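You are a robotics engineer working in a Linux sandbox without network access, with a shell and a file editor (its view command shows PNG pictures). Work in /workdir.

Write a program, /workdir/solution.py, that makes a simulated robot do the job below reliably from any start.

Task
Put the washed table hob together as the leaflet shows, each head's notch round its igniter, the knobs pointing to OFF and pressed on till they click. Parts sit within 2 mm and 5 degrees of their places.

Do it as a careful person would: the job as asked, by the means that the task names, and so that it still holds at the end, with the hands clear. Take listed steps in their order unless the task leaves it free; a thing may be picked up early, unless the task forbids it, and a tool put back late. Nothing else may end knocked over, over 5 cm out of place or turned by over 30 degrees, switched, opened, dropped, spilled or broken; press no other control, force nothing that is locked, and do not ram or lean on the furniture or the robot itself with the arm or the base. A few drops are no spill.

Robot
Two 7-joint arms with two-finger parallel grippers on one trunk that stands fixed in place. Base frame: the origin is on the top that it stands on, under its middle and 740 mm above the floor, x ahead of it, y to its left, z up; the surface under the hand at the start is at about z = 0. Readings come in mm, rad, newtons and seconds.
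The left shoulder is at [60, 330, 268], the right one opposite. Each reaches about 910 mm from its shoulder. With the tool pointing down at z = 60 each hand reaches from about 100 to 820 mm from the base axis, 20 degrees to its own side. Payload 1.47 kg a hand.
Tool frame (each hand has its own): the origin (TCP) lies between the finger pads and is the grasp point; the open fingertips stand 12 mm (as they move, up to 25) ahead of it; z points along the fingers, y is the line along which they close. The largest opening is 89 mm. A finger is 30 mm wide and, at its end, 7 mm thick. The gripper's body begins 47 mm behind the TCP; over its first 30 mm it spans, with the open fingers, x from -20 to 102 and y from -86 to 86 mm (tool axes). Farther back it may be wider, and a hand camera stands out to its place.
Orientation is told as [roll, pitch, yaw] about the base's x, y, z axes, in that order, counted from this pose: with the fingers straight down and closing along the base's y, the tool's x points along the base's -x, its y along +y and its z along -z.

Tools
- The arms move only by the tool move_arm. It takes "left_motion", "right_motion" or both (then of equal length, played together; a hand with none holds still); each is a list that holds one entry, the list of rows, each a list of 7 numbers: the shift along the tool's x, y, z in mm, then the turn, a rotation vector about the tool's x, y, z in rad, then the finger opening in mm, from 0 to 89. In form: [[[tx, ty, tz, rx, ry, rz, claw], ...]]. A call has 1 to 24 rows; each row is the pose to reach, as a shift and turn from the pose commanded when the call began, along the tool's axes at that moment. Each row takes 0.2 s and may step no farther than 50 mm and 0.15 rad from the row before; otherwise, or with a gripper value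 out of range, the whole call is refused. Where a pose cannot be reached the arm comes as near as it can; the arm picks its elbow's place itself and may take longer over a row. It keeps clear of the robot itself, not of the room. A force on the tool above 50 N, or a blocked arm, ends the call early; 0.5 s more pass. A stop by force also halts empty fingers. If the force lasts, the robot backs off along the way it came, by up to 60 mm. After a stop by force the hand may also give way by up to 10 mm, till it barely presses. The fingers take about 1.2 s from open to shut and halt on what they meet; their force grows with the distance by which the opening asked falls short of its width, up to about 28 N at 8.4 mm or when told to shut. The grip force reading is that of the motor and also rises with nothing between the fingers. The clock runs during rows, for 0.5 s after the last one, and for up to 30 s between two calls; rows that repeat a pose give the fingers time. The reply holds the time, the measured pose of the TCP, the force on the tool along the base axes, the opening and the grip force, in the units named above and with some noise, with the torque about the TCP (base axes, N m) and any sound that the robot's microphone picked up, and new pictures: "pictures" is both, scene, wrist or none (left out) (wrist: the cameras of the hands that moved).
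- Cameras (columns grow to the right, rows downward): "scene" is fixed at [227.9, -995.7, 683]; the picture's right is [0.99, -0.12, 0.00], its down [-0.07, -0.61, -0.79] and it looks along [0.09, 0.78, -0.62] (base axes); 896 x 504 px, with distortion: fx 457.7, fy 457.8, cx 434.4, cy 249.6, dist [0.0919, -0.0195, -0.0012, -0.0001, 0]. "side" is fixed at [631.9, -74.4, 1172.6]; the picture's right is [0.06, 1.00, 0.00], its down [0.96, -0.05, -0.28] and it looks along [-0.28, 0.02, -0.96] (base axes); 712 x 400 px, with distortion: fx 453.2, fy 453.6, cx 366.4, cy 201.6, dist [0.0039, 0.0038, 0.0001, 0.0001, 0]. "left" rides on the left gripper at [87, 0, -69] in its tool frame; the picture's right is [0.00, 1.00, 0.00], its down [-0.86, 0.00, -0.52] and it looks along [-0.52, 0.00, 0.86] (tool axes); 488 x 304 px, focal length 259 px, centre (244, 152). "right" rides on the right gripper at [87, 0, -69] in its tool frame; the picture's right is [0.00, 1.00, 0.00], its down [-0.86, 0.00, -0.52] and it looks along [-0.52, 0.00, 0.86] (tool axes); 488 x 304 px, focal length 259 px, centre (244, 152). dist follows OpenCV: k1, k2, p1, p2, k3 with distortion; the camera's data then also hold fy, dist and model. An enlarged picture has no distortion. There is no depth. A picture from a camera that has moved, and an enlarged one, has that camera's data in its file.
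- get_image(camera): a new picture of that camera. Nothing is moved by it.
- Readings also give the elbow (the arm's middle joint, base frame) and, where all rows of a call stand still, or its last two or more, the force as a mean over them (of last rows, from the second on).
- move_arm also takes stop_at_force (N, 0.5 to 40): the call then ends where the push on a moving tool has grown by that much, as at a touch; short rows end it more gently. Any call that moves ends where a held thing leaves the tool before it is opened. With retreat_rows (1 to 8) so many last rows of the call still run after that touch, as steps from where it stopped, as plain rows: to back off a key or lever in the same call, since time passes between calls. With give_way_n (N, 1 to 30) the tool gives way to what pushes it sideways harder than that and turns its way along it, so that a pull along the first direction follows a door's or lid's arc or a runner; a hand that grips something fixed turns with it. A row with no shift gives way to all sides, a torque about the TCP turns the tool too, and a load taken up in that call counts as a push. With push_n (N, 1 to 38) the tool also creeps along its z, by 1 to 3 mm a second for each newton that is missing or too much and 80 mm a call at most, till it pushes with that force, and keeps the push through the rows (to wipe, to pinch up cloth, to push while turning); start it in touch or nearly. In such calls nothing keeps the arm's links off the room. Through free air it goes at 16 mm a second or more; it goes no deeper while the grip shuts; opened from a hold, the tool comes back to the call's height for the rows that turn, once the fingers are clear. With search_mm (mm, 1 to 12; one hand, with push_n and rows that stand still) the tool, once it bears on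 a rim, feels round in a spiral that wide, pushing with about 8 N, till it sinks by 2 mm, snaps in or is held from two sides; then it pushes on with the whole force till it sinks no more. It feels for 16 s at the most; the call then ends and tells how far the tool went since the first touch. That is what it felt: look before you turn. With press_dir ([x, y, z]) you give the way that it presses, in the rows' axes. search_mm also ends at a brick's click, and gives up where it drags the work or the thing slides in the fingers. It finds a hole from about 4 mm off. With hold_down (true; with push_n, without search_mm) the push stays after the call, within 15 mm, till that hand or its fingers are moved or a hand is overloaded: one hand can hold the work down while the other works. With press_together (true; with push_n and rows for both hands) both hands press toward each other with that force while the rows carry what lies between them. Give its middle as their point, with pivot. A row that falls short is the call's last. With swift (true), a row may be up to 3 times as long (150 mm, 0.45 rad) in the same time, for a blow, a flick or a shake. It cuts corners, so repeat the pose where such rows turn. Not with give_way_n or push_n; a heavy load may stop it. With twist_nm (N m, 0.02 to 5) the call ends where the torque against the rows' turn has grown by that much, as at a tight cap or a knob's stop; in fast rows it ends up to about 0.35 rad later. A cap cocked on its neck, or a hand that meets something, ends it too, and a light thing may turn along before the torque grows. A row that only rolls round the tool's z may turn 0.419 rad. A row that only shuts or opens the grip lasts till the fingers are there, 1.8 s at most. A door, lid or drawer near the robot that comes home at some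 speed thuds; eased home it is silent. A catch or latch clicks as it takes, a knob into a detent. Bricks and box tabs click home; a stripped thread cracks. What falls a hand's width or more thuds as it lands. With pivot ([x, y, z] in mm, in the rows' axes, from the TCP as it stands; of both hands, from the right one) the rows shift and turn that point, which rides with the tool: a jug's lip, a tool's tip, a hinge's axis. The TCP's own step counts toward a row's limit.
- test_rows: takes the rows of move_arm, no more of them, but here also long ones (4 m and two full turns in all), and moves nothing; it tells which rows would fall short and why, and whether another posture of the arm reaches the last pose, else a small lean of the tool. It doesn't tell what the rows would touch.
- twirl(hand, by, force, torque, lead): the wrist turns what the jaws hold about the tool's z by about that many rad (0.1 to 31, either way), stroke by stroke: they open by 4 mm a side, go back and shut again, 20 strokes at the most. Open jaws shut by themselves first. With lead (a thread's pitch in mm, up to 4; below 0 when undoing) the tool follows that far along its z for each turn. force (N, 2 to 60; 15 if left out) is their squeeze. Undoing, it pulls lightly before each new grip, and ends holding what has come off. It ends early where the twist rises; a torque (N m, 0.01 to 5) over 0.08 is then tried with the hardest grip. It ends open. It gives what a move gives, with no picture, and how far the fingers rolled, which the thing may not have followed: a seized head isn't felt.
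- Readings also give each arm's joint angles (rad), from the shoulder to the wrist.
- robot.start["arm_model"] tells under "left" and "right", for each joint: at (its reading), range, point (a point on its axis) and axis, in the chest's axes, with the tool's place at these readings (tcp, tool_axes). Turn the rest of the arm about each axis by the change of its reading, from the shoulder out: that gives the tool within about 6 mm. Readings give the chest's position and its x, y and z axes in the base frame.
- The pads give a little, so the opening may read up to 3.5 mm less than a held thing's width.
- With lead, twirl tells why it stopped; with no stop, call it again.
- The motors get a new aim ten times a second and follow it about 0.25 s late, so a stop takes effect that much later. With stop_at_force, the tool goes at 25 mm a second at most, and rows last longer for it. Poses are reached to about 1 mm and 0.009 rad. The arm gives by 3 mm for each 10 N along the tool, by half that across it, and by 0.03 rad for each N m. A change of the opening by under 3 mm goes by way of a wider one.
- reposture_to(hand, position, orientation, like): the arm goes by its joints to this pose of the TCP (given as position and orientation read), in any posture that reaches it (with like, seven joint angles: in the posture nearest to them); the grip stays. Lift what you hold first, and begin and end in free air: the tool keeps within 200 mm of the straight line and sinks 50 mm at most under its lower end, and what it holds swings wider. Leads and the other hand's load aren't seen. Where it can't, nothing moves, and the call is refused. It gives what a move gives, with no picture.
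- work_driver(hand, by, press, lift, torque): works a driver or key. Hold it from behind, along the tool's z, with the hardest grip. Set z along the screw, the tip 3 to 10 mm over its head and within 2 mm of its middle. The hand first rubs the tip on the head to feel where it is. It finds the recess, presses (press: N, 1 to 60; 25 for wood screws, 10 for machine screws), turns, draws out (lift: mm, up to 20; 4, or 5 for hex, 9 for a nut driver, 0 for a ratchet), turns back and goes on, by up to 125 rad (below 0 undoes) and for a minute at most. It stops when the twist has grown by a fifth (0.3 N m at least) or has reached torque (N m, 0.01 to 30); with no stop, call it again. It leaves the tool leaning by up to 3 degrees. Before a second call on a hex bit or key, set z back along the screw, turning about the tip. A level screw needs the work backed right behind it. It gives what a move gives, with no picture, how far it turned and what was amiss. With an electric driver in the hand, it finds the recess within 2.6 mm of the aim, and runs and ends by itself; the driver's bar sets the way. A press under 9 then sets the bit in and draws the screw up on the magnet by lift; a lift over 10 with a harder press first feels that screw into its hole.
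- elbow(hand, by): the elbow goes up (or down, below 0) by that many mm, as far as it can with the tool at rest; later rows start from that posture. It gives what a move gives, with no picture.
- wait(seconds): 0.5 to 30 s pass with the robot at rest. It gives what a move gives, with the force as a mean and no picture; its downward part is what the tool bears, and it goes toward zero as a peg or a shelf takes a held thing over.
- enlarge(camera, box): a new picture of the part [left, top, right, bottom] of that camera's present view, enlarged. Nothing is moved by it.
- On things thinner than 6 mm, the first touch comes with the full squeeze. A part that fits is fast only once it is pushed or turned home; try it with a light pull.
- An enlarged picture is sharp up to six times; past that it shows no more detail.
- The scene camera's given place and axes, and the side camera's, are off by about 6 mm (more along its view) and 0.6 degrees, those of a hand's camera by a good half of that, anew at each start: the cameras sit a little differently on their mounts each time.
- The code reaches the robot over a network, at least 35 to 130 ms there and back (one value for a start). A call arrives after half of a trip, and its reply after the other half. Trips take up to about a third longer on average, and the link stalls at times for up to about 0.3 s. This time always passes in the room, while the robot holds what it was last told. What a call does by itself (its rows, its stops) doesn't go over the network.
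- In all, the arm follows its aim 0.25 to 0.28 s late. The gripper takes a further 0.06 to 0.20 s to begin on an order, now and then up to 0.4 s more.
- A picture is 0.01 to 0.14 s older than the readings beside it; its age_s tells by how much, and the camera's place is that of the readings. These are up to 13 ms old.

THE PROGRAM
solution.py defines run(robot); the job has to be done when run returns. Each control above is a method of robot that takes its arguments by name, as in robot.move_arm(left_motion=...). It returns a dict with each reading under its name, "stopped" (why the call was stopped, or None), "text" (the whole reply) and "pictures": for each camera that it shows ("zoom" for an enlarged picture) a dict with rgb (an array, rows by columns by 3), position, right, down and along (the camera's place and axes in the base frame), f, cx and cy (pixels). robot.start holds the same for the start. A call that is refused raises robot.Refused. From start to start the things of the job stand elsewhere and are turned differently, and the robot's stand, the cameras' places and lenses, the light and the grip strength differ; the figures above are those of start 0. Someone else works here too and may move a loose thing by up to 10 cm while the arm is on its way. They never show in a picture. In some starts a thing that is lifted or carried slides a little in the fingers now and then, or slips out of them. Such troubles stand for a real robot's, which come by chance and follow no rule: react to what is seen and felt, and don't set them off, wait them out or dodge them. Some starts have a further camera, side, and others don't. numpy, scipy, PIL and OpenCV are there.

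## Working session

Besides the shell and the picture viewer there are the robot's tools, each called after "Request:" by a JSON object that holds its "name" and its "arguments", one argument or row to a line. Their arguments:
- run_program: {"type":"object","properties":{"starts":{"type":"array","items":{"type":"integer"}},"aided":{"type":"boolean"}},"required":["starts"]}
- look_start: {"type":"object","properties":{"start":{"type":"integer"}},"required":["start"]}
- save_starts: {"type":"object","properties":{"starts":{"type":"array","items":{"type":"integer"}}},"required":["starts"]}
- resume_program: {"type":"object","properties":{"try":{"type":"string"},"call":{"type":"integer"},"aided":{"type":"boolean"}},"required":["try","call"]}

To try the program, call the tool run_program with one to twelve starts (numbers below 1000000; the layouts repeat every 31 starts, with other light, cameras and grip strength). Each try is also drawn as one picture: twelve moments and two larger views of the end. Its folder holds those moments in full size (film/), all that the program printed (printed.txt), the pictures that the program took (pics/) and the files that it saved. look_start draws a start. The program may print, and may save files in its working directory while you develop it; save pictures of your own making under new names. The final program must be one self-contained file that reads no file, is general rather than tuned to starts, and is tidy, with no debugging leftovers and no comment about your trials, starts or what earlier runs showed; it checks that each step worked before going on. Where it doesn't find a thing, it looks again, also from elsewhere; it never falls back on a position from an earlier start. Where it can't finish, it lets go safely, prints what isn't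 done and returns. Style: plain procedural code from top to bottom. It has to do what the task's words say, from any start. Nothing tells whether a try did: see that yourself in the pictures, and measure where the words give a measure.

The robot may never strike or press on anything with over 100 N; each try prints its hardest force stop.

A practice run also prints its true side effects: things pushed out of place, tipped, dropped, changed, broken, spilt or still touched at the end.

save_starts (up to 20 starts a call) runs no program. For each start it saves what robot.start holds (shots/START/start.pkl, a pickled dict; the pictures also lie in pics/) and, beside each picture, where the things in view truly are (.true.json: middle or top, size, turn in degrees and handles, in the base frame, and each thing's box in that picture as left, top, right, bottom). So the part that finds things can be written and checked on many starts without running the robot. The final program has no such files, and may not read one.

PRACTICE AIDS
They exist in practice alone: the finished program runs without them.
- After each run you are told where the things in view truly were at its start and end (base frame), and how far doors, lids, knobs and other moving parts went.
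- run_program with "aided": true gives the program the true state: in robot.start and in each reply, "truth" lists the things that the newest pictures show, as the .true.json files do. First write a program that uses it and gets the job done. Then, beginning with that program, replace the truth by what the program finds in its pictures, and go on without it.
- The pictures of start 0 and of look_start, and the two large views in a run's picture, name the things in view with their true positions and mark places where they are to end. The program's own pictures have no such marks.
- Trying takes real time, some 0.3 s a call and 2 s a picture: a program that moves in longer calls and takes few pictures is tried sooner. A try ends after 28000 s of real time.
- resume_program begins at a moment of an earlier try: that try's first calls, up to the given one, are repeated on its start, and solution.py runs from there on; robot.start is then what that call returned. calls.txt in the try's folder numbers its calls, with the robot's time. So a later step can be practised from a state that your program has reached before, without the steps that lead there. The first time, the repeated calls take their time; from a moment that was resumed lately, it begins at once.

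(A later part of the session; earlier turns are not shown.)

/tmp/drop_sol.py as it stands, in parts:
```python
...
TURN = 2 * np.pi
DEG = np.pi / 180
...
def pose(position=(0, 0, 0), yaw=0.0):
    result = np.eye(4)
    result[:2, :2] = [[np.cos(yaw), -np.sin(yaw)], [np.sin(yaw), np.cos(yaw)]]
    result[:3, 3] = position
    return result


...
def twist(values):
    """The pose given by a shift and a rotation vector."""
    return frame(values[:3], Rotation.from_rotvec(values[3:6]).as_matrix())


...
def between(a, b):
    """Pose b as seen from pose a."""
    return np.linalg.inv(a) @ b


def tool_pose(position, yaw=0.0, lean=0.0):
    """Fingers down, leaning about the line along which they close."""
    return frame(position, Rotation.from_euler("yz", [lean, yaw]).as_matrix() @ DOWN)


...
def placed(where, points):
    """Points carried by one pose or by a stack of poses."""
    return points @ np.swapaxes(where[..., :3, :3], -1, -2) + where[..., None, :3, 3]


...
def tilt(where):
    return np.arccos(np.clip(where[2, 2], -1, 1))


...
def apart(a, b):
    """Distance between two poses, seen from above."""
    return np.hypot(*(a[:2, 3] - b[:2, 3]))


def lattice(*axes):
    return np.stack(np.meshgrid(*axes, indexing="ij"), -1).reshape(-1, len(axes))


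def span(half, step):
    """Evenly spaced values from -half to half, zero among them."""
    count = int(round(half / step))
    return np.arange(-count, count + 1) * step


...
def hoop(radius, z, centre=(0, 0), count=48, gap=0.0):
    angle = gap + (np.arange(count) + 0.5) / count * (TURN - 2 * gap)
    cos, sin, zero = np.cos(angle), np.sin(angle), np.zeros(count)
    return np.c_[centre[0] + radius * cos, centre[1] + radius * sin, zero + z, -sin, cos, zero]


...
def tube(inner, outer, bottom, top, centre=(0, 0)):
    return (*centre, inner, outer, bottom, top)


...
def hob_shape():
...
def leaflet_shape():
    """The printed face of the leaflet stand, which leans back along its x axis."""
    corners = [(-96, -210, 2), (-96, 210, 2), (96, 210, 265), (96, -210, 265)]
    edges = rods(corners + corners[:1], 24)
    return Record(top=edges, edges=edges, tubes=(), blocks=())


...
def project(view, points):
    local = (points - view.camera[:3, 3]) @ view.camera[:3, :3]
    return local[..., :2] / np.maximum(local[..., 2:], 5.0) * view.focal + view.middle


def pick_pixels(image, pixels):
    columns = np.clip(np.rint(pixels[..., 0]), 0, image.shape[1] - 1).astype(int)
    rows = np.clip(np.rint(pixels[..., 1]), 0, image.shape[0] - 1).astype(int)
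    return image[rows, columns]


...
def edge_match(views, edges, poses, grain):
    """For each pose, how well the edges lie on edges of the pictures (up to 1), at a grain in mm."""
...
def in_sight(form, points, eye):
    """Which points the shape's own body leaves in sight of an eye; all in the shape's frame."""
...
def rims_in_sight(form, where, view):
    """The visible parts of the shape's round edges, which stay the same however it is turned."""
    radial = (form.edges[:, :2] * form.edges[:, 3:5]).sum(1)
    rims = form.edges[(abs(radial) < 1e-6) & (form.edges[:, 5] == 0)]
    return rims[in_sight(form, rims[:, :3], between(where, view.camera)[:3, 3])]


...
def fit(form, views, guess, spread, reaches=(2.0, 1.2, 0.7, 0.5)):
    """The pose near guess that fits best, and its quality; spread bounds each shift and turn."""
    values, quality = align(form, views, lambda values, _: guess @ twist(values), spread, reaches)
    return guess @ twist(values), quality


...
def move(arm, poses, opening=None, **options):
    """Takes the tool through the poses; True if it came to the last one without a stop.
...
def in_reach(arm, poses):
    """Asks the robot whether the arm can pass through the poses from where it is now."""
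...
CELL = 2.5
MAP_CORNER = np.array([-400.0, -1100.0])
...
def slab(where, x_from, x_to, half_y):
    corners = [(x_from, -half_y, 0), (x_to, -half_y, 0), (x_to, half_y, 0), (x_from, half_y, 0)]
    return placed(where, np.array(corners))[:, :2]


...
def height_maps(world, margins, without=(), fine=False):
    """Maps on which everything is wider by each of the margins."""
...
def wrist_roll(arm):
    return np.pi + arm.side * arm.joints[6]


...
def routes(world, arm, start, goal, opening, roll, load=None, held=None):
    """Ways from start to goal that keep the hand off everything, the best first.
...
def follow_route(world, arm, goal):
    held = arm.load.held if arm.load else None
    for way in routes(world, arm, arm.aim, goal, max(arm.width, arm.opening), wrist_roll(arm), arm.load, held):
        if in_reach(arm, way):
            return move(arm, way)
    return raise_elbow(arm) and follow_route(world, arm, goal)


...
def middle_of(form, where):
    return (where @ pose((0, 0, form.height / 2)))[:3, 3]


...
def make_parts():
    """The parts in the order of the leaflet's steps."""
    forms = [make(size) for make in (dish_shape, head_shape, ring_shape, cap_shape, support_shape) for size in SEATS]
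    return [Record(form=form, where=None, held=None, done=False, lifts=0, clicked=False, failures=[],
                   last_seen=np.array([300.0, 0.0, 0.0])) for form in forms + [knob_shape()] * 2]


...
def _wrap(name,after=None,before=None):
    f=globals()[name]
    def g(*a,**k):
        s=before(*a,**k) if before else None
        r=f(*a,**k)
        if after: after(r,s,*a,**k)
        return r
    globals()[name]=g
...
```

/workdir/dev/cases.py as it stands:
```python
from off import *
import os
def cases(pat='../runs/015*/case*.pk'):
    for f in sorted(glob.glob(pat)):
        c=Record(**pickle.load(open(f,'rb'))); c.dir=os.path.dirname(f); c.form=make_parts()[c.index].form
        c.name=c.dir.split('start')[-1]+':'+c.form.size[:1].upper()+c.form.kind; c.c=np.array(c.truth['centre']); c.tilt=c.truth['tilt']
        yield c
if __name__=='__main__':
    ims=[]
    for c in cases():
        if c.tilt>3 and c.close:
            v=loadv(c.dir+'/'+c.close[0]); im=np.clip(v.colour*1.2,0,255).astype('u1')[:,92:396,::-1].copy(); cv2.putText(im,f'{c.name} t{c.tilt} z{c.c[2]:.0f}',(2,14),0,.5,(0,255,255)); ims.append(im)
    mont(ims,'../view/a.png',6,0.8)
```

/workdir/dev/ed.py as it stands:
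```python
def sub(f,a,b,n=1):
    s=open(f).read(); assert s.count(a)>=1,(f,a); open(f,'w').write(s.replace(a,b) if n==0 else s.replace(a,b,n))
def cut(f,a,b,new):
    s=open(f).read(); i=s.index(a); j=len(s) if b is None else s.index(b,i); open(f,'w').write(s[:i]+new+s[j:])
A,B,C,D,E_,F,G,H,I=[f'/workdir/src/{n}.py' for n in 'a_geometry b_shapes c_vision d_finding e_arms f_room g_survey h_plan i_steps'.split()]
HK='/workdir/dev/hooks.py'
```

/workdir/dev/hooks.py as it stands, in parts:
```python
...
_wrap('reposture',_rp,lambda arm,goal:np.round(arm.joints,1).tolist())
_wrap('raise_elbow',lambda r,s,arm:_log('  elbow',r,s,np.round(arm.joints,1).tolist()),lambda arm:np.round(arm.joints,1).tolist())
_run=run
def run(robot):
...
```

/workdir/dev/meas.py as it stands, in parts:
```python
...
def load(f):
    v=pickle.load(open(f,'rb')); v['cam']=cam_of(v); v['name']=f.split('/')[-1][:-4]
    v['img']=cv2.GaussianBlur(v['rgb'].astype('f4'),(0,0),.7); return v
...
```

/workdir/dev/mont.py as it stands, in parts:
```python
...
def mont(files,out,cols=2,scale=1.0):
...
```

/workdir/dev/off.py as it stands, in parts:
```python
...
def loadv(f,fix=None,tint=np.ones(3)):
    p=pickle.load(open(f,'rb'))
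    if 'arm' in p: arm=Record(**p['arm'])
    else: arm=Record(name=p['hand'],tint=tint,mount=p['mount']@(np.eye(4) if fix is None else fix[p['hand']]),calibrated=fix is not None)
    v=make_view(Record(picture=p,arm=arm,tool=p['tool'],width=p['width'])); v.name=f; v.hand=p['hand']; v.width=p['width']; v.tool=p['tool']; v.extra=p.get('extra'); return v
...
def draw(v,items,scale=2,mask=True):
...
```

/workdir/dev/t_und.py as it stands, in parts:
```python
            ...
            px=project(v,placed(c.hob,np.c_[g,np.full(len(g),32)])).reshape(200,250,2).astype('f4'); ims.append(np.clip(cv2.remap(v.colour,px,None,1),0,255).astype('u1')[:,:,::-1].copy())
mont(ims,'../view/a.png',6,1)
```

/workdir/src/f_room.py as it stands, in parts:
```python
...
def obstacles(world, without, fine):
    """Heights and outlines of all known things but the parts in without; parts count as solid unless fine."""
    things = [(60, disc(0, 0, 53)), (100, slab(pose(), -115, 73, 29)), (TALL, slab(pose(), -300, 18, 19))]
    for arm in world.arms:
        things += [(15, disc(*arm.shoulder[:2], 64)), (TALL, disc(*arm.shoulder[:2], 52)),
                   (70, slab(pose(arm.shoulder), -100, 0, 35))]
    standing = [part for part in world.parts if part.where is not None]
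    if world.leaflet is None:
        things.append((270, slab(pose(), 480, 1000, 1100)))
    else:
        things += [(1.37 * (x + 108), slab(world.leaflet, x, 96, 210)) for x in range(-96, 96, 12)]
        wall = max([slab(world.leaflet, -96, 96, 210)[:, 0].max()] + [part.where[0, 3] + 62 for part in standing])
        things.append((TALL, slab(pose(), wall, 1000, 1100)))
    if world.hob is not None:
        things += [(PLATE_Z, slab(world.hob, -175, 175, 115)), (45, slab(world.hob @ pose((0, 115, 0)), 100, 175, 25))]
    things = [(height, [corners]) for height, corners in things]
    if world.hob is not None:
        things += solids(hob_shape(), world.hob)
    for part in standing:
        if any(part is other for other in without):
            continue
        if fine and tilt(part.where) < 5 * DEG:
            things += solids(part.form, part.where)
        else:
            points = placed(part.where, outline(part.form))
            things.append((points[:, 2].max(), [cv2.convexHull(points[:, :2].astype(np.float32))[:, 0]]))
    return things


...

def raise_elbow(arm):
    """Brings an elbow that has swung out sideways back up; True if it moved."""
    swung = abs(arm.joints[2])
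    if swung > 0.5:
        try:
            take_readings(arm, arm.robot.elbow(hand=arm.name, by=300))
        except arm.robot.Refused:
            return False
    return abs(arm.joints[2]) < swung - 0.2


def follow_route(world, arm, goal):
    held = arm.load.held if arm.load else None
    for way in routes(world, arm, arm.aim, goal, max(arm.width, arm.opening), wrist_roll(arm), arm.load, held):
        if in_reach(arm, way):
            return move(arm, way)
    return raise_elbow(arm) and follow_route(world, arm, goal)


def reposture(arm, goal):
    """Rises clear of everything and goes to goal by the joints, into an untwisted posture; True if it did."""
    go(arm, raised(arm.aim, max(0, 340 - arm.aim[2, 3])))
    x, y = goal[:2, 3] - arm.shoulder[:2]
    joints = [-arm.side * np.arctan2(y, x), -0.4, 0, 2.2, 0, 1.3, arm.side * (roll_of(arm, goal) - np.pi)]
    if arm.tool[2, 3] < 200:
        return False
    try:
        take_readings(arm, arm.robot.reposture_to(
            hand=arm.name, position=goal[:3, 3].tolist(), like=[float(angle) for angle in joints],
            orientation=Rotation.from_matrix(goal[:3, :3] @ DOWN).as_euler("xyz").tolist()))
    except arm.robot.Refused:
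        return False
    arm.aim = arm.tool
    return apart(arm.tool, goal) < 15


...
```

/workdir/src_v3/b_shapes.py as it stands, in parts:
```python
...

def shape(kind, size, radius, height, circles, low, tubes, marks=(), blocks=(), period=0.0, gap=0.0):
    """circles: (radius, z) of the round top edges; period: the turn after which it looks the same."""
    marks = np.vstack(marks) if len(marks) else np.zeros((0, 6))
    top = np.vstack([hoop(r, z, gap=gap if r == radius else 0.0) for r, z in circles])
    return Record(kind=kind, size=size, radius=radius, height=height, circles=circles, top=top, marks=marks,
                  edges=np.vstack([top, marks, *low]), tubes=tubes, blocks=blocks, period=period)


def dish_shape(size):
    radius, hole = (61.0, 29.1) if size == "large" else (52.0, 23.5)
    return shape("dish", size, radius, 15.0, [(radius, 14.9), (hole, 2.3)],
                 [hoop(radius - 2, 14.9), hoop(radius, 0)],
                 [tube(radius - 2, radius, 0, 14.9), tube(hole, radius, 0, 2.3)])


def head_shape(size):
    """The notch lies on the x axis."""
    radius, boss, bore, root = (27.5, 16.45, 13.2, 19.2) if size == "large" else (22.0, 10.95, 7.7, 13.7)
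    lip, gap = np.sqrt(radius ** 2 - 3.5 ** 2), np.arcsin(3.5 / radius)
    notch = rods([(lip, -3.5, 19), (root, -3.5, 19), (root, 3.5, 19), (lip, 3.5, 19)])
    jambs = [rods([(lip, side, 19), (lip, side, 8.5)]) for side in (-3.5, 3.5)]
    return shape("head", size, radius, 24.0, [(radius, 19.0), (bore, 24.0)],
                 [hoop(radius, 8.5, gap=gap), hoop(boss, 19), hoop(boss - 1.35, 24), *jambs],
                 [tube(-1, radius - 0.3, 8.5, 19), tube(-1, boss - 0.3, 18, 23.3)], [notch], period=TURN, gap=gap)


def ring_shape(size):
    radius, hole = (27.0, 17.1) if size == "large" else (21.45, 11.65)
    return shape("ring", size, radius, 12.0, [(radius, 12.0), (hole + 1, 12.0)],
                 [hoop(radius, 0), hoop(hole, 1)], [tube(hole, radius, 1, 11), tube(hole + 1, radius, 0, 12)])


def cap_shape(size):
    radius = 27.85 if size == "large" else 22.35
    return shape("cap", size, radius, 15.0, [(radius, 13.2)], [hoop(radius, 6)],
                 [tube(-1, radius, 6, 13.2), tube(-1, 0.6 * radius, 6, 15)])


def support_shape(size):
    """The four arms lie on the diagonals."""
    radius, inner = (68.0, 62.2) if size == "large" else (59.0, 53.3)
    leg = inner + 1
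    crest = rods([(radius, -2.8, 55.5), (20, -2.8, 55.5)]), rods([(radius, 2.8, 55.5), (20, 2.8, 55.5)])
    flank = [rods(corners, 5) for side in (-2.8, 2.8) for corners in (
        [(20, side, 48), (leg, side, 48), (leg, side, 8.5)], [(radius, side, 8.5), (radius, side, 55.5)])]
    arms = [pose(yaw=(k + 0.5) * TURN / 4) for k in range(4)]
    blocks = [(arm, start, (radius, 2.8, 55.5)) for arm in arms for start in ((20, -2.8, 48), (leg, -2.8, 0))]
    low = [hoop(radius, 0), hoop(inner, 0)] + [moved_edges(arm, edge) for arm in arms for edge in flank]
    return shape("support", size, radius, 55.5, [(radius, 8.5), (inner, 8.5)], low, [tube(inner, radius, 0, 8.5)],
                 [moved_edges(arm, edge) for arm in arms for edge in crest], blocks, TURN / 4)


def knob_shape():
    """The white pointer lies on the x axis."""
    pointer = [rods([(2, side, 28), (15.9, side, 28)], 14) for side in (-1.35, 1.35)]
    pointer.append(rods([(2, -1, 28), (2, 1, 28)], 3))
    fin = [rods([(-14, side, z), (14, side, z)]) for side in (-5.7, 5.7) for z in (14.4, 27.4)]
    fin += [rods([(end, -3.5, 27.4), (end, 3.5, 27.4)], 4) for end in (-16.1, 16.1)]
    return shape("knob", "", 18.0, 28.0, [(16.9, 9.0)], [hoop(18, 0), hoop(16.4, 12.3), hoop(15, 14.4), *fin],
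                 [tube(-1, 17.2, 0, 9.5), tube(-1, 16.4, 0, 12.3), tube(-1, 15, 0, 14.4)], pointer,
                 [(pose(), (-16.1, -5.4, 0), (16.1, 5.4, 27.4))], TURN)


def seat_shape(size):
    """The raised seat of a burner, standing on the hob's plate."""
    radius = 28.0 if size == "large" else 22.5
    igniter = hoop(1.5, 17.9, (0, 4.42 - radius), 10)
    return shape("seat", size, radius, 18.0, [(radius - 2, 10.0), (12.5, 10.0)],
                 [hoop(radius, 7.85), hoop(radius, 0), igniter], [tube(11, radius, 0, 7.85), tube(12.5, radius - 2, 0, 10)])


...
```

View /workdir/view/a.png

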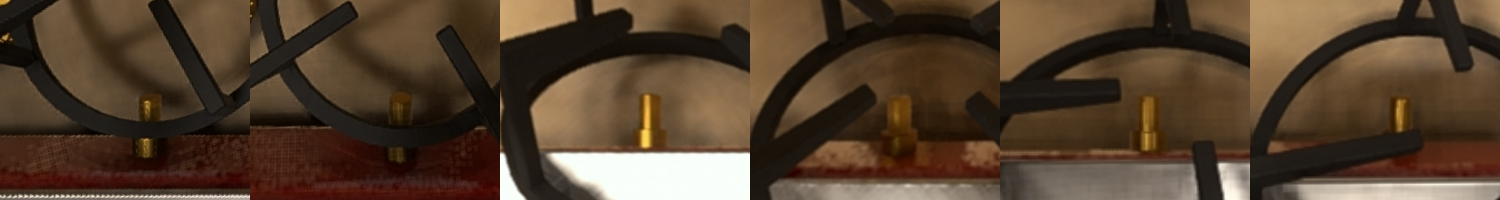

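```bash
cd /workdir; cat > /tmp/e.py <<'E'
exec(open('/workdir/dev/ed.py').read())
sub(B,'''def shape(kind, size, radius, height, circles, low, tubes, marks=(), blocks=(), period=0.0, gap=0.0):
    """circles: (radius, z) of the round top edges; period: the turn after which it looks the same."""''',
'''def shape(kind, size, radius, height, core, circles, low, tubes, marks=(), blocks=(), period=0.0, gap=0.0):
    """core and circles: (radius, z) of a circle within the material and of the round top edges.

    period is the turn after which the shape looks the same, 0 if it always does."""''')
sub(B,'''    return Record(kind=kind, size=size, radius=radius, height=height, circles=circles, top=top, marks=marks,
                  edges=''','''    return Record(kind=kind, size=size, radius=radius, height=height, core=core, circles=circles, top=top, marks=marks,
                  edges=''')
sub(B,'radius, 15.0, [(radius, 14.9)','radius, 15.0, (radius - 16, 1.0), [(radius, 14.9)')
sub(B,'''radius, 24.0, [(radius, 19.0), (bore, 24.0)],
                 [hoop(radius, 8.5, gap=gap), hoop(boss, 19), hoop(boss - 1.35, 24), *jambs],
                 [tube(-1, radius - 0.3, 8.5, 19), tube(-1, boss - 0.3, 18, 23.3)], [notch], period=TURN, gap=gap)''',
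'''radius, 24.0, (radius - 5, 13.7), [(radius, 19.0), (bore, 24.0)],
                 [hoop(radius, 8.5, gap=gap), hoop(boss, 19), hoop(boss - 1.35, 24), hoop(10.6, 1), *jambs],
                 [tube(-1, radius - 0.3, 8.5, 19), tube(-1, boss - 0.3, 18, 23.3), tube(-1, 10.5, 0.5, 9)],
                 [notch], period=TURN, gap=gap)''')
sub(B,'''radius, 12.0, [(radius, 12.0), (hole + 1, 12.0)],
                 [hoop(radius, 0), hoop(hole, 1)], [''','''radius, 12.0, (radius - 5, 6.0), [(radius, 12.0), (hole + 1, 12.0)],
                 [hoop(radius, 0), hoop(hole, 1), hoop(hole + 1, 0)], [''')
sub(B,'''radius, 15.0, [(radius, 13.2)], [hoop(radius, 6)],
                 [tube(-1, radius, 6, 13.2), tube(-1, 0.6 * radius, 6, 15)])''','''radius, 15.0, (radius - 6, 9.6), [(radius, 13.2)],
                 [hoop(radius, 6), hoop(radius - 11.4, 6), hoop(radius - 12.7, 0)],
                 [tube(-1, radius, 6, 13.2), tube(-1, 0.6 * radius, 6, 15), tube(-1, radius - 12.7, 0, 7)])''')
sub(B,'''radius, 55.5, [(radius, 8.5), (inner, 8.5)], low, [tube(inner, radius, 0, 8.5)],
                 [moved_edges''','''radius, 55.5, (radius - 3, 4.2), [(radius, 8.5), (inner, 8.5)], low,
                 [tube(inner, radius, 0, 8.5)], [moved_edges''')
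sub(B,'''18.0, 28.0, [(16.9, 9.0)], [hoop(18, 0), hoop(16.4, 12.3), hoop(15, 14.4), *fin],''','''18.0, 28.0, (13.0, 6.0), [(16.9, 9.0)],
                 [hoop(18, 0), hoop(16.4, 12.3), hoop(15, 14.4), *fin],''')
sub(B,'''radius, 18.0, [(radius - 2, 10.0), (12.5, 10.0)],''','''radius, 18.0, (radius - 7, 5.0), [(radius - 2, 10.0), (12.5, 10.0)],''')
sub(F,'''(45, slab(world.hob @ pose((0, 115, 0)), 100, 175, 25))''','''(39, slab(world.hob @ pose((0, 115, 0)), 112, 128, 24))''')
cut(F,'def raise_elbow','def reposture','''def follow_route(world, arm, goal):
    held = arm.load.held if arm.load else None
    for way in routes(world, arm, arm.aim, goal, max(arm.width, arm.opening), wrist_roll(arm), arm.load, held):
        if in_reach(arm, way):
            return move(arm, way)
    return False


''')
cut(HK,"_wrap('raise_elbow'","_run=run","")
open('/workdir/src/g_tumbled.py','w').write('''# ------------------------------------------------------------ fallen parts

def paint_of(view, kind):
    """For each pixel, from 0 to 1, how much it and its neighbours have the colour of that kind of part."""
    red, green, blue = cv2.split(view.smooth)
    hue, light = (blue - red) / (blue + red + 10), green / np.percentile(green, 60)
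    mask = {"dish": (hue > -0.1) & (light < 0.8),
            "head": (hue > -0.22) & (light > 0.55),
            "ring": (hue < -0.39) & (green > 0.55 * red),
            "cap": (light < 0.45) | ((hue > -0.2) & (light < 0.9))}.get(kind, (light < 0.5) & (green > 0.6 * red))
    return cv2.GaussianBlur(cv2.dilate(mask.astype(np.float32), np.ones((3, 3), np.uint8)), (0, 0), 1.0)


def without_known(world, view):
    """The view with the edges of the hob and of the parts whose places are known masked out."""
    free = view.free.copy()
    known = [(hob_shape(), world.hob)] + [(part.form, part.where) for part in world.parts if part.where is not None]
    for form, where in known:
        points = form.edges[in_sight(form, form.edges[:, :3], between(where, view.camera)[:3, 3]), :3]
        for column, row in project(view, placed(where, points)).clip(-99, 999).astype(int).tolist():
            cv2.circle(free, (column, row), 3, 0, -1)
    return Record(**{**vars(view), "free": free})


def tilts(step, most):
    """Turns that spread the z axis evenly over all directions up to most from the vertical."""
    index = np.arange(int(TURN * (1 - np.cos(most)) / step ** 2) + 1)
    angle = np.arccos(1 - (1 - np.cos(most)) * index / index[-1])
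    return [twist([0, 0, 0, a * np.cos(2.4 * k), a * np.sin(2.4 * k), 0]) for k, a in zip(index, angle)]


def fallen_guesses(world, form, view, near):
    """Poses round the place near at which the picture may show the part, lying any way up; the likeliest first."""
    large, paint, bare = form.radius > 40, paint_of(view, form.kind), without_known(world, view)
    step = 5.0 if large else 3.5
    spots = near * (1, 1, 0) + lattice(span(200, step), span(200, step), [0])
    heights = height_maps(world, [0], fine=True)[0]
    spots = spots[pick_pixels(heights, (spots[:, :2] - MAP_CORNER) / CELL) < 130]
    found = []
    for turn in tilts(9 * DEG, 75 * DEG) if large else tilts(16 * DEG, np.pi):
        turn = turn @ pose((0, 0, -form.core[1]))
        body, core = placed(turn, form.edges[::9, :3]), placed(turn, hoop(*form.core, count=14)[:, :3])
        rim = placed(turn, hoop(form.radius - 3, form.core[1] - 4, count=10)[:, :3])
        rest = (pick_pixels(heights, ((spots[:, None] + rim)[..., :2] - MAP_CORNER) / CELL) - rim[:, 2]).max(1)
        lowest = -body[:, 2].min()
        places = np.vstack([spots + (0, 0, lowest)] + [(spots + np.outer(rest + more, (0, 0, 1)))[rest + more > lowest + 4]
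                                                       for more in (0, 8)])
        pixels = project(view, places[:, None] + core)
        seen = pick_pixels(view.free, pixels)
        colour = (pick_pixels(paint, pixels) * seen).sum(1) / np.maximum(seen.sum(1), 10)
        kept = np.flatnonzero(colour > 0.6)
        if len(kept):
            poses = np.repeat(turn[None], len(kept), axis=0)
            poses[:, :3, 3] += places[kept]
            merit = edge_match([bare], rims_in_sight(form, pose(near) @ turn, view)[::2], poses, step) + 0.3 * colour[kept]
            found += [(merit[index], poses[index]) for index in np.argsort(-merit)[:4]]
    return sorted(found, key=lambda pair: -pair[0])


''')
E
python3 /tmp/e.py; cd dev; cat > t_fall.py <<'E'
from cases import *
def world_of(c):
    arms=[Record(name=n,side=k,shoulder=np.array([60,330.*k,268]),parked=False,aim=tool_pose((300,300*k,300),np.pi),load=None,width=89,opening=89,joints=[0]*7) for n,k in(('left',1),('right',-1))]
    w=Record(arms=arms,parts=make_parts(),hob=c.hob,leaflet=c.leaflet,table=c.table,empty=[])
    for p,(P,d) in zip(w.parts,c.parts): p.where=P; p.done=d
    return w
if __name__=='__main__':
  for c in cases():
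    if (c.tilt>3 or c.c[2]>60) and c.shots and (len(sys.argv)<2 or c.name in sys.argv):
        w=world_of(c); v=loadv(c.dir+'/'+c.shots[0]); t=time.time(); G=fallen_guesses(w,c.form,v,c.near)
        d=[np.linalg.norm((middle_of(c.form,P)-c.c)[:2]) for m,P in G]; ok=[i for i,x in enumerate(d) if x<14]
        print(c.name,c.tilt,f'{time.time()-t:.1f}s off{np.linalg.norm((c.near-c.c)[:2]):.0f}','rank',ok[:1],*[f'[{G[i][0]:.2f} d{d[i]:.0f} dz{middle_of(c.form,G[i][1])[2]-c.c[2]:.0f} t{tilt(G[i][1])/DEG:.0f}]' for i in sorted(set([0]+ok[:2])) if G],'false',[f'{m:.2f}' for (m,P),x in zip(G,d) if x>35][:1],flush=True)
E
python3 t_fall.py
```

```text
0:Ldish 32 4.7s off135 rank [0] [1.15 d3 dz-10 t21] [1.15 d2 dz3 t32] false ['0.68']
0:Lhead 0 27.4s off133 rank [0] [1.19 d4 dz-6 t180] [1.18 d4 dz-10 t0] false ['1.06']
0:Lcap 0 12.9s off175 rank [0] [1.26 d6 dz7 t13] [1.24 d10 dz12 t49] false ['1.12']
0:Ssupport 19 6.0s off161 rank [53] [1.23 d160 dz-18 t0] [1.15 d6 dz6 t15] false ['1.23']
0:knob 125 9.2s off166 rank [9] [1.12 d407 dz8 t127] [1.05 d12 dz1 t111] [1.03 d12 dz2 t102] false ['1.12']
11:Lhead 180 26.1s off223 rank [] [1.00 d335 dz14 t62] false ['1.00']
11:Sring 0 8.4s off83 rank [0] [1.24 d1 dz0 t148] [1.23 d1 dz-4 t162] false []
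11:Lcap 180 17.8s off340 rank [] [1.06 d494 dz18 t65] false ['1.06']
11:Lsupport 31 7.1s off211 rank [190] [1.22 d222 dz-13 t17] [0.98 d2 dz2 t33] [0.60 d8 dz23 t74] false ['1.22']
11:Ssupport 45 5.8s off118 rank [154] [1.18 d123 dz-9 t29] [1.09 d3 dz5 t48] [1.05 d5 dz-1 t44] false ['1.18']
11:knob 125 11.6s off210 rank [68] [1.21 d233 dz71 t120] [1.05 d12 dz2 t97] [1.05 d11 dz2 t112] false ['1.21']
14:knob 92 10.7s off150 rank [0] [1.10 d13 dz-5 t144] [1.03 d10 dz-6 t141] false ['1.07']
14:knob 0 8.8s off77 rank [4] [1.18 d100 dz-62 t108] [1.15 d7 dz-13 t139] [1.14 d4 dz-5 t139] false ['1.18']
19:Lcap 0 15.3s off108 rank [0] [1.21 d3 dz7 t0] [1.21 d2 dz-0 t27] false ['1.06']
19:Scap 180 13.3s off183 rank [0] [1.28 d5 dz3 t29] [1.28 d5 dz6 t36] false ['1.13']
19:Lsupport 39 5.3s off235 rank [391] [1.20 d239 dz-19 t17] [0.76 d10 dz1 t73] [0.67 d13 dz1 t73] false ['1.20']
19:Ssupport 63 5.7s off154 rank [29] [1.10 d34 dz-0 t69] [1.00 d12 dz12 t64] [0.98 d7 dz12 t64] false ['1.09']
19:knob 0 9.2s off81 rank [7] [1.18 d47 dz-61 t105] [1.14 d14 dz9 t136] [1.13 d14 dz-62 t108] false ['1.18']
19:knob 125 8.4s off120 rank [1] [1.10 d17 dz47 t146] [1.09 d6 dz5 t146] [1.08 d5 dz2 t171] false ['1.07']
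2:Ldish 33 4.8s off148 rank [0] [1.16 d2 dz-3 t32] [1.15 d4 dz9 t32] false ['0.55']
2:Lhead 0 31.3s off60 rank [4] [1.18 d178 dz-27 t64] [1.12 d1 dz-2 t0] [1.11 d2 dz-2 t0] false ['1.18']
2:Lring 180 9.2s off145 rank [0] [1.17 d1 dz0 t0] [1.15 d1 dz0 t180] false []
2:knob 125 11.4s off150 rank [19] [1.16 d138 dz7 t65] [1.08 d5 dz0 t167] [1.06 d12 dz6 t150] false ['1.16']
24:Lhead 15 40.2s off77 rank [4] [1.22 d281 dz37 t64] [1.18 d0 dz3 t0] [1.16 d0 dz7 t180] false ['1.22']
9:knob 125 9.2s off136 rank [6] [1.23 d291 dz1 t108] [1.15 d9 dz2 t154] [1.14 d11 dz1 t147] false ['1.23']
```

```bash
cd /workdir/dev; cat > t_fall2.py <<'E'
from t_fall import *
ims=[]
for c in cases():
    if c.name in sys.argv and (c.tilt>3 or 'head' in c.name):
        w=world_of(c); v=loadv(c.dir+'/'+c.shots[0]); G=fallen_guesses(w,c.form,v,c.near); K=[]
        for m,P in G:
            if len(K)<3 and all(apart(P,Q)>25 for Q in K): K.append(P)
        im=draw(v,[(c.form,P) for P in K],1,False); cv2.circle(im,tuple(project(v,c.c).astype(int)),25,(0,0,255),1); cv2.putText(im,c.name,(2,14),0,.5,(0,255,255)); ims.append(im)
mont(ims,'../view/a.png',3,1)
E
python3 t_fall2.py 0:knob 11:knob 11:Lsupport 19:Lsupport 2:knob 9:knob 11:Ssupport 24:Lhead 19:Ssupport
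```

```text
(no output)
```

View /workdir/view/a.png

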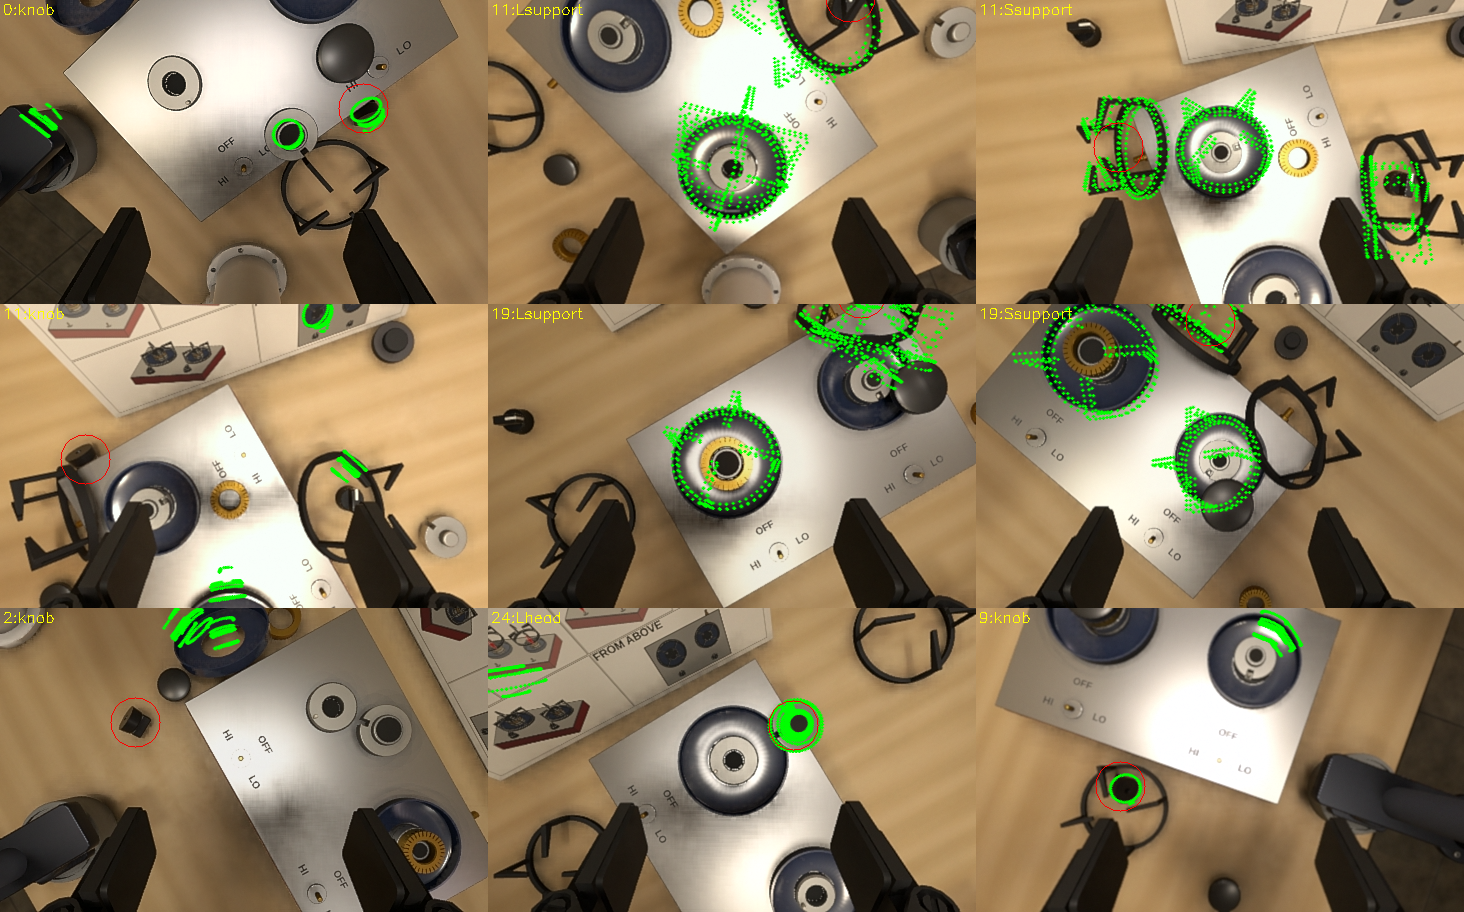

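```bash
cd /workdir; cat > /tmp/e.py <<'E'
exec(open('/workdir/dev/ed.py').read())
T='/workdir/src/g_tumbled.py'
cut(T,'def paint_of','def tilts','''def paint_of(view, kind):
    """Which pixels have the colour of that kind of part."""
    red, green, blue = cv2.split(view.smooth)
    hue, light = (blue - red) / (blue + red + 10), green / np.percentile(green, 60)
    mask = {"dish": (hue > -0.1) & (light < 0.8),
            "head": (hue > -0.22) & (light > 0.55),
            "ring": (hue < -0.39) & (green > 0.55 * red),
            "cap": (light < 0.45) | ((hue > -0.2) & (light < 0.9))}.get(kind, (light < 0.5) & (green > 0.6 * red))
    return mask.astype(np.float32)


def unexplained(world, view, kind):
    """The view with the edges of all known things masked out, and the kind's colour where they do not account for it."""
    free, weight = view.free.copy(), np.ones(view.free.shape, np.float32)

    def pixels_of(points):
        return project(view, points).clip(-3000, 3000).astype(np.int32)

    known = [(part.form, part.where) for part in world.parts if part.where is not None]
    for form, where in known:
        if form.kind != "support":
            cv2.fillConvexPoly(weight, cv2.convexHull(pixels_of(placed(where, form.edges[:, :3]))), 0.5)
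    for form, where in known + [(hob_shape(), world.hob)]:
        points = form.edges[in_sight(form, form.edges[:, :3], between(where, view.camera)[:3, 3]), :3]
        for pixel in pixels_of(placed(where, points)).tolist():
            cv2.circle(free, pixel, 3, 0, -1)
    if world.leaflet is not None:
        cv2.fillConvexPoly(weight, cv2.convexHull(pixels_of(placed(world.leaflet, leaflet_shape().top[:, :3]))), 0.0)
    return Record(**{**vars(view), "free": free}), cv2.GaussianBlur(paint_of(view, kind) * weight, (0, 0), 1.0)


''')
cut(T,'def fallen_guesses',None,'''def resting_places(maps, spots, points):
    """The spots, each raised till the points round it rest on one of the height maps."""
    cells = ((spots[:, None] + points)[..., :2] - MAP_CORNER) / CELL
    floor, top = ((pick_pixels(heights, cells) - points[:, 2]).max(1) for heights in maps)
    places = np.vstack([np.c_[spots[:, :2], floor], np.c_[spots[:, :2], top][top > floor + 5]])
    return places[places[:, 2] < 140]


def fallen_guesses(world, form, view, near):
    """Poses round the place near at which the picture may show the part, lying any way up: (merit, pose)."""
    large, (bare, paint) = form.radius > 40, unexplained(world, view, form.kind)
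    peaks = cv2.dilate(paint, np.ones((3, 3), np.uint8))
    spots = near * (1, 1, 0) + lattice(span(170, 4), span(170, 4), [0])
    maps = [height_maps(world, [0], without, True)[0] for without in (world.parts, ())]
    found = []
    for turn in tilts(9 * DEG, 75 * DEG) if large else tilts(16 * DEG, np.pi):
        turn = turn @ pose((0, 0, -form.core[1]))
        core, around = placed(turn, hoop(*form.core, count=14)[:, :3]), hoop(form.radius + 9, 0, count=10)[:, :3]
        if large:
            around = placed(turn, np.vstack([around, around * (form.circles[1][0] - 10) / (form.radius + 9)]))
        body = placed(turn, form.edges[:, :3])
        body = np.vstack([placed(turn, hoop(form.radius - 3, form.core[1] - 3, count=12)[:, :3]), body[body[:, 2].argmin()]])
        places = resting_places(maps, spots, body)
        pixels = project(view, places[:, None] + core)
        seen = pick_pixels(view.free, pixels)
        colour = (pick_pixels(peaks, pixels) * seen).sum(1) / np.maximum(seen.sum(1), 10)
        places, colour = places[colour > 0.45], colour[colour > 0.45]
        if len(places):
            colour -= pick_pixels(paint, project(view, places[:, None] + around)).mean(1) * (form.kind != "head")
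            poses = np.repeat(turn[None], len(places), axis=0)
            poses[:, :3, 3] += places
            rims = rims_in_sight(form, pose(near) @ turn, view)
            merit = edge_match([bare], rims[::len(rims) // 30], poses, 4.0) + 0.6 * colour
            merit -= 0.25 * (abs(turn[2, 2]) < 0.55 and form.kind != "knob")
            found += [(merit[index], poses[index]) for index in np.argsort(-merit)[:4]]
    return sorted(found, key=lambda pair: -pair[0])


''')
E
python3 /tmp/e.py; cd dev; sed -i 's/G=fallen_guesses(w,c.form,v,c.near)/G=fallen_guesses(w,c.form,v,c.c+(c.near-c.c)*min(1,60\/np.linalg.norm(c.near-c.c)))/' t_fall.py t_fall2.py; sed -i 's/if (c.tilt>3 or c.c\[2\]>60) and c.shots/if (c.tilt>3 or c.c[2]>60) and c.name!="11:Lcap" and c.shots/' t_fall.py; python3 t_fall.py
```

```text
0:Ldish 32 3.3s off135 rank [0] [1.33 d2 dz3 t32] [1.32 d2 dz3 t32] false ['0.43']
0:Lhead 0 6.0s off133 rank [0] [1.46 d3 dz1 t9] [1.45 d3 dz1 t9] false ['1.14']
0:Lcap 0 4.1s off175 rank [0] [1.23 d3 dz-0 t0] [1.21 d3 dz3 t13] false ['0.96']
0:Ssupport 19 3.7s off161 rank [0] [1.25 d5 dz-8 t10] [1.24 d4 dz1 t21] false ['0.91']
0:knob 125 3.0s off166 rank [1] [1.26 d96 dz6 t85] [1.25 d12 dz3 t96] [1.18 d5 dz9 t69] false ['1.26']
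11:Lhead 180 3.1s off223 rank [0] [1.34 d3 dz0 t180] [1.33 d6 dz1 t13] false ['0.96']
11:Sring 0 2.3s off83 rank [0] [1.49 d2 dz9 t27] [1.49 d5 dz12 t38] false []
11:Lsupport 31 3.7s off211 rank [0] [1.12 d5 dz2 t33] [1.07 d7 dz2 t33] false ['0.81']
11:Ssupport 45 3.4s off118 rank [0] [1.13 d1 dz-1 t44] [1.10 d5 dz-1 t44] false ['0.91']
11:knob 125 3.1s off210 rank [0] [1.32 d9 dz5 t106] [1.28 d12 dz3 t97] false ['1.15']
14:knob 92 2.4s off150 rank [1] [1.34 d17 dz4 t131] [1.31 d4 dz3 t22] [1.27 d11 dz5 t39] false ['0.92']
14:knob 0 2.4s off77 rank [0] [1.41 d7 dz1 t162] [1.40 d11 dz5 t156] false ['1.26']
19:Lcap 0 3.2s off108 rank [0] [1.34 d6 dz-9 t27] [1.33 d5 dz-13 t9] false ['0.80']
19:Scap 180 3.0s off183 rank [0] [1.58 d6 dz4 t29] [1.58 d6 dz6 t36] false ['1.06']
19:Lsupport 39 3.3s off235 rank [0] [0.99 d7 dz10 t40] [0.85 d4 dz3 t46] false ['0.60']
19:Ssupport 63 5.2s off154 rank [54] [1.17 d152 dz6 t35] [0.80 d13 dz0 t64] [0.77 d7 dz1 t55] false ['1.17']
19:knob 0 3.0s off81 rank [0] [1.33 d9 dz4 t143] [1.29 d11 dz5 t151] false ['1.22']
19:knob 125 3.0s off120 rank [0] [1.38 d7 dz4 t167] [1.36 d5 dz3 t171] false ['1.24']
2:Ldish 33 2.8s off148 rank [0] [1.37 d2 dz2 t32] [1.34 d3 dz2 t32] false ['0.48']
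2:Lhead 0 4.3s off60 rank [0] [1.41 d1 dz-1 t0] [1.36 d5 dz4 t27] false ['1.10']
2:Lring 180 2.9s off145 rank [0] [1.47 d1 dz0 t0] [1.46 d1 dz4 t9] false ['0.54']
2:knob 125 3.5s off150 rank [0] [1.41 d9 dz4 t164] [1.36 d8 dz1 t180] false ['1.00']
24:Lhead 15 4.6s off77 rank [0] [1.44 d1 dz-0 t20] [1.42 d1 dz-1 t13] false ['1.08']
9:knob 125 3.1s off136 rank [0] [1.35 d12 dz9 t33] [1.34 d11 dz7 t26] false ['1.24']
```

```bash
cd /workdir; cat >> src/g_tumbled.py <<'E'
def spun_to_fit(form, views, where):
    """The pose turned about its axis so that all edges that are then in sight fit the pictures best."""
    def merit(spun):
        return sum(edge_match([view], form.edges[in_sight(form, form.edges[:, :3], between(spun, view.camera)[:3, 3])],
                              spun[None], 3.0)[0] for view in views)

    return max((where @ pose(yaw=angle) for angle in np.arange(0, form.period + 0.01, 10 * DEG)), key=merit)


def lying_pose(form, views, guess):
    """The pose, any way up, that fits close pictures of a part near guess best, and its quality."""
    large, found = form.radius > 40, []
    middle = (guess @ pose((0, 0, form.core[1])))[:3, 3]
    places = middle + lattice(span(12, 3), span(12, 3), span(12, 3))
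    for turn in tilts(7 * DEG, 80 * DEG) if large else tilts(13 * DEG, np.pi):
        turn = turn @ pose((0, 0, -form.core[1]))
        poses = np.repeat(turn[None], len(places), axis=0)
        poses[:, :3, 3] += places
        poses = poses[poses[:, 2, 3] + (form.edges[:, :3] @ turn[2, :3]).min() > -3]
        if len(poses) and (not large or tilt(between(guess, turn)) < 25 * DEG):
            rims = [rims_in_sight(form, pose(middle) @ turn, view) for view in views]
            merit = sum(edge_match([view], some[::len(some) // 40 or 1], poses, 3.0) for view, some in zip(views, rims))
            found.append((merit.max(), poses[merit.argmax()]))
    starts = []
    for _, where in sorted(found, key=lambda pair: -pair[0]):
        if len(starts) < 10 and all(tilt(between(start, where)) > (8 if large else 20) * DEG for start in starts):
            starts.append(where)
    fits = []
    for start in starts:
        where = fit(form, views, spun_to_fit(form, views, start), (3, 3, 3, 0.12, 0.12, 0.1), (3.0, 2.0))[0]
        fits.append(fit(form, views, where, (2, 2, 2, 0.06, 0.06, 0.1), (1.5, 1.0, 0.7, 0.5)))
    return sorted(fits, key=lambda result: -result[1])


E
cd dev; cat > t_lie.py <<'E'
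from t_fall import *
ims=[]; rng=np.random.default_rng(0)
for c in cases():
    if (c.tilt>3 or c.c[2]>60) and len(c.close)==2 and (len(sys.argv)<2 or any(a in c.name for a in sys.argv[1:])):
        V=[loadv(c.dir+'/'+f) for f in c.close]; t=time.time(); F=c.form
        g=pose(c.c+rng.uniform(-6,6,3))@pose((0,0,-F.core[1]))
        if F.radius>40:
            w=world_of(c); G=fallen_guesses(w,F,loadv(c.dir+'/'+c.shots[0]),c.c); g=[P for m,P in G if np.linalg.norm((middle_of(F,P)-c.c)[:2])<14][0]; t=time.time()
        R=lying_pose(F,V,g)
        print(c.name,c.tilt,f'{time.time()-t:.1f}s',*[f'[q{q:.2f} d{np.linalg.norm((middle_of(F,P)-c.c)[:2]):.0f} dz{middle_of(F,P)[2]-c.c[2]:.0f} t{tilt(P)/DEG:.0f}]' for P,q in R[:1]+[r for r in R if tilt(between(r[0],R[0][0]))>.3][:2]],flush=True)
        if len(sys.argv)>1: ims+=[draw(v,[(F,R[0][0])],1,False)[:,92:396] for v in V]
if ims: mont(ims,'../view/a.png',6,.8)
E
python3 t_lie.py
```

```text
0:Ldish 32 1.0s [q0.97 d0 dz0 t32] [q0.47 d4 dz-5 t17]
0:Lhead 0 4.5s [q0.90 d0 dz0 t1] [q0.48 d1 dz4 t168] [q0.48 d1 dz4 t167]
0:Lcap 0 4.1s [q0.87 d1 dz-1 t5] [q0.52 d2 dz-3 t18] [q0.50 d4 dz-9 t17]
0:Ssupport 19 4.6s [q0.60 d2 dz0 t16] [q0.32 d14 dz-2 t13] [q0.30 d12 dz3 t30]
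0:knob 125 4.5s [q0.38 d9 dz-1 t150] [q0.35 d2 dz-3 t145] [q0.34 d11 dz17 t51]
11:Lhead 180 2.9s [q0.85 d0 dz-1 t180] [q0.42 d5 dz-1 t155] [q0.40 d1 dz-5 t8]
11:Sring 0 3.0s [q0.94 d1 dz-0 t179] [q0.91 d1 dz0 t1] [q0.88 d1 dz0 t1]
11:Lcap 180 1.3s [q0.88 d0 dz-4 t2] [q0.73 d0 dz-1 t179] [q0.72 d0 dz-0 t179]
11:Lsupport 31 4.1s [q0.43 d2 dz0 t30] [q0.33 d15 dz5 t11] [q0.26 d14 dz3 t24]
11:Ssupport 45 5.1s [q0.37 d2 dz2 t46] [q0.27 d7 dz5 t30] [q0.25 d11 dz-6 t41]
14:knob 92 3.5s [q0.31 d1 dz-6 t173] [q0.28 d2 dz10 t8] [q0.27 d6 dz-0 t137]
14:knob 0 4.8s [q0.73 d1 dz-0 t0] [q0.54 d4 dz-18 t158] [q0.52 d3 dz-19 t162]
19:Lcap 0 3.5s [q0.84 d0 dz-0 t2] [q0.53 d1 dz0 t19] [q0.53 d2 dz-4 t27]
19:Scap 180 1.3s [q0.85 d1 dz-4 t2] [q0.72 d1 dz-4 t17] [q0.66 d1 dz0 t180]
19:Lsupport 39 5.0s [q0.47 d2 dz1 t41] [q0.32 d18 dz2 t35] [q0.29 d14 dz-3 t41]
19:Ssupport 63 5.4s [q0.28 d5 dz13 t34] [q0.28 d6 dz10 t54] [q0.24 d19 dz13 t59]
19:knob 0 6.8s [q0.76 d1 dz0 t0] [q0.59 d5 dz-20 t158] [q0.58 d5 dz-20 t158]
19:knob 125 4.5s [q0.36 d8 dz-6 t160] [q0.27 d5 dz-4 t149] [q0.27 d2 dz6 t29]
2:Ldish 33 1.6s [q0.95 d0 dz1 t33] [q0.46 d3 dz-4 t27]
2:Lhead 0 5.4s [q0.89 d0 dz0 t1] [q0.51 d1 dz4 t167] [q0.45 d0 dz7 t177]
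2:Lring 180 0.6s [q0.92 d0 dz0 t0] [q0.84 d0 dz0 t180] [q0.48 d1 dz3 t169]
2:knob 125 4.0s [q0.47 d1 dz-7 t152] [q0.41 d9 dz-4 t173] [q0.41 d11 dz1 t153]
24:Lhead 15 5.2s [q0.80 d1 dz-0 t15] [q0.44 d3 dz-5 t12] [q0.44 d1 dz6 t174]
9:knob 125 4.2s [q0.34 d3 dz-0 t151] [q0.30 d2 dz-9 t170] [q0.30 d5 dz-1 t146]
```

```bash
cd /workdir/dev; python3 t_lie.py 0:knob 14:knob 2:knob 19:knob 11:Ss 19:Ls 19:Ss > /dev/null
```

```text
(no output)
```

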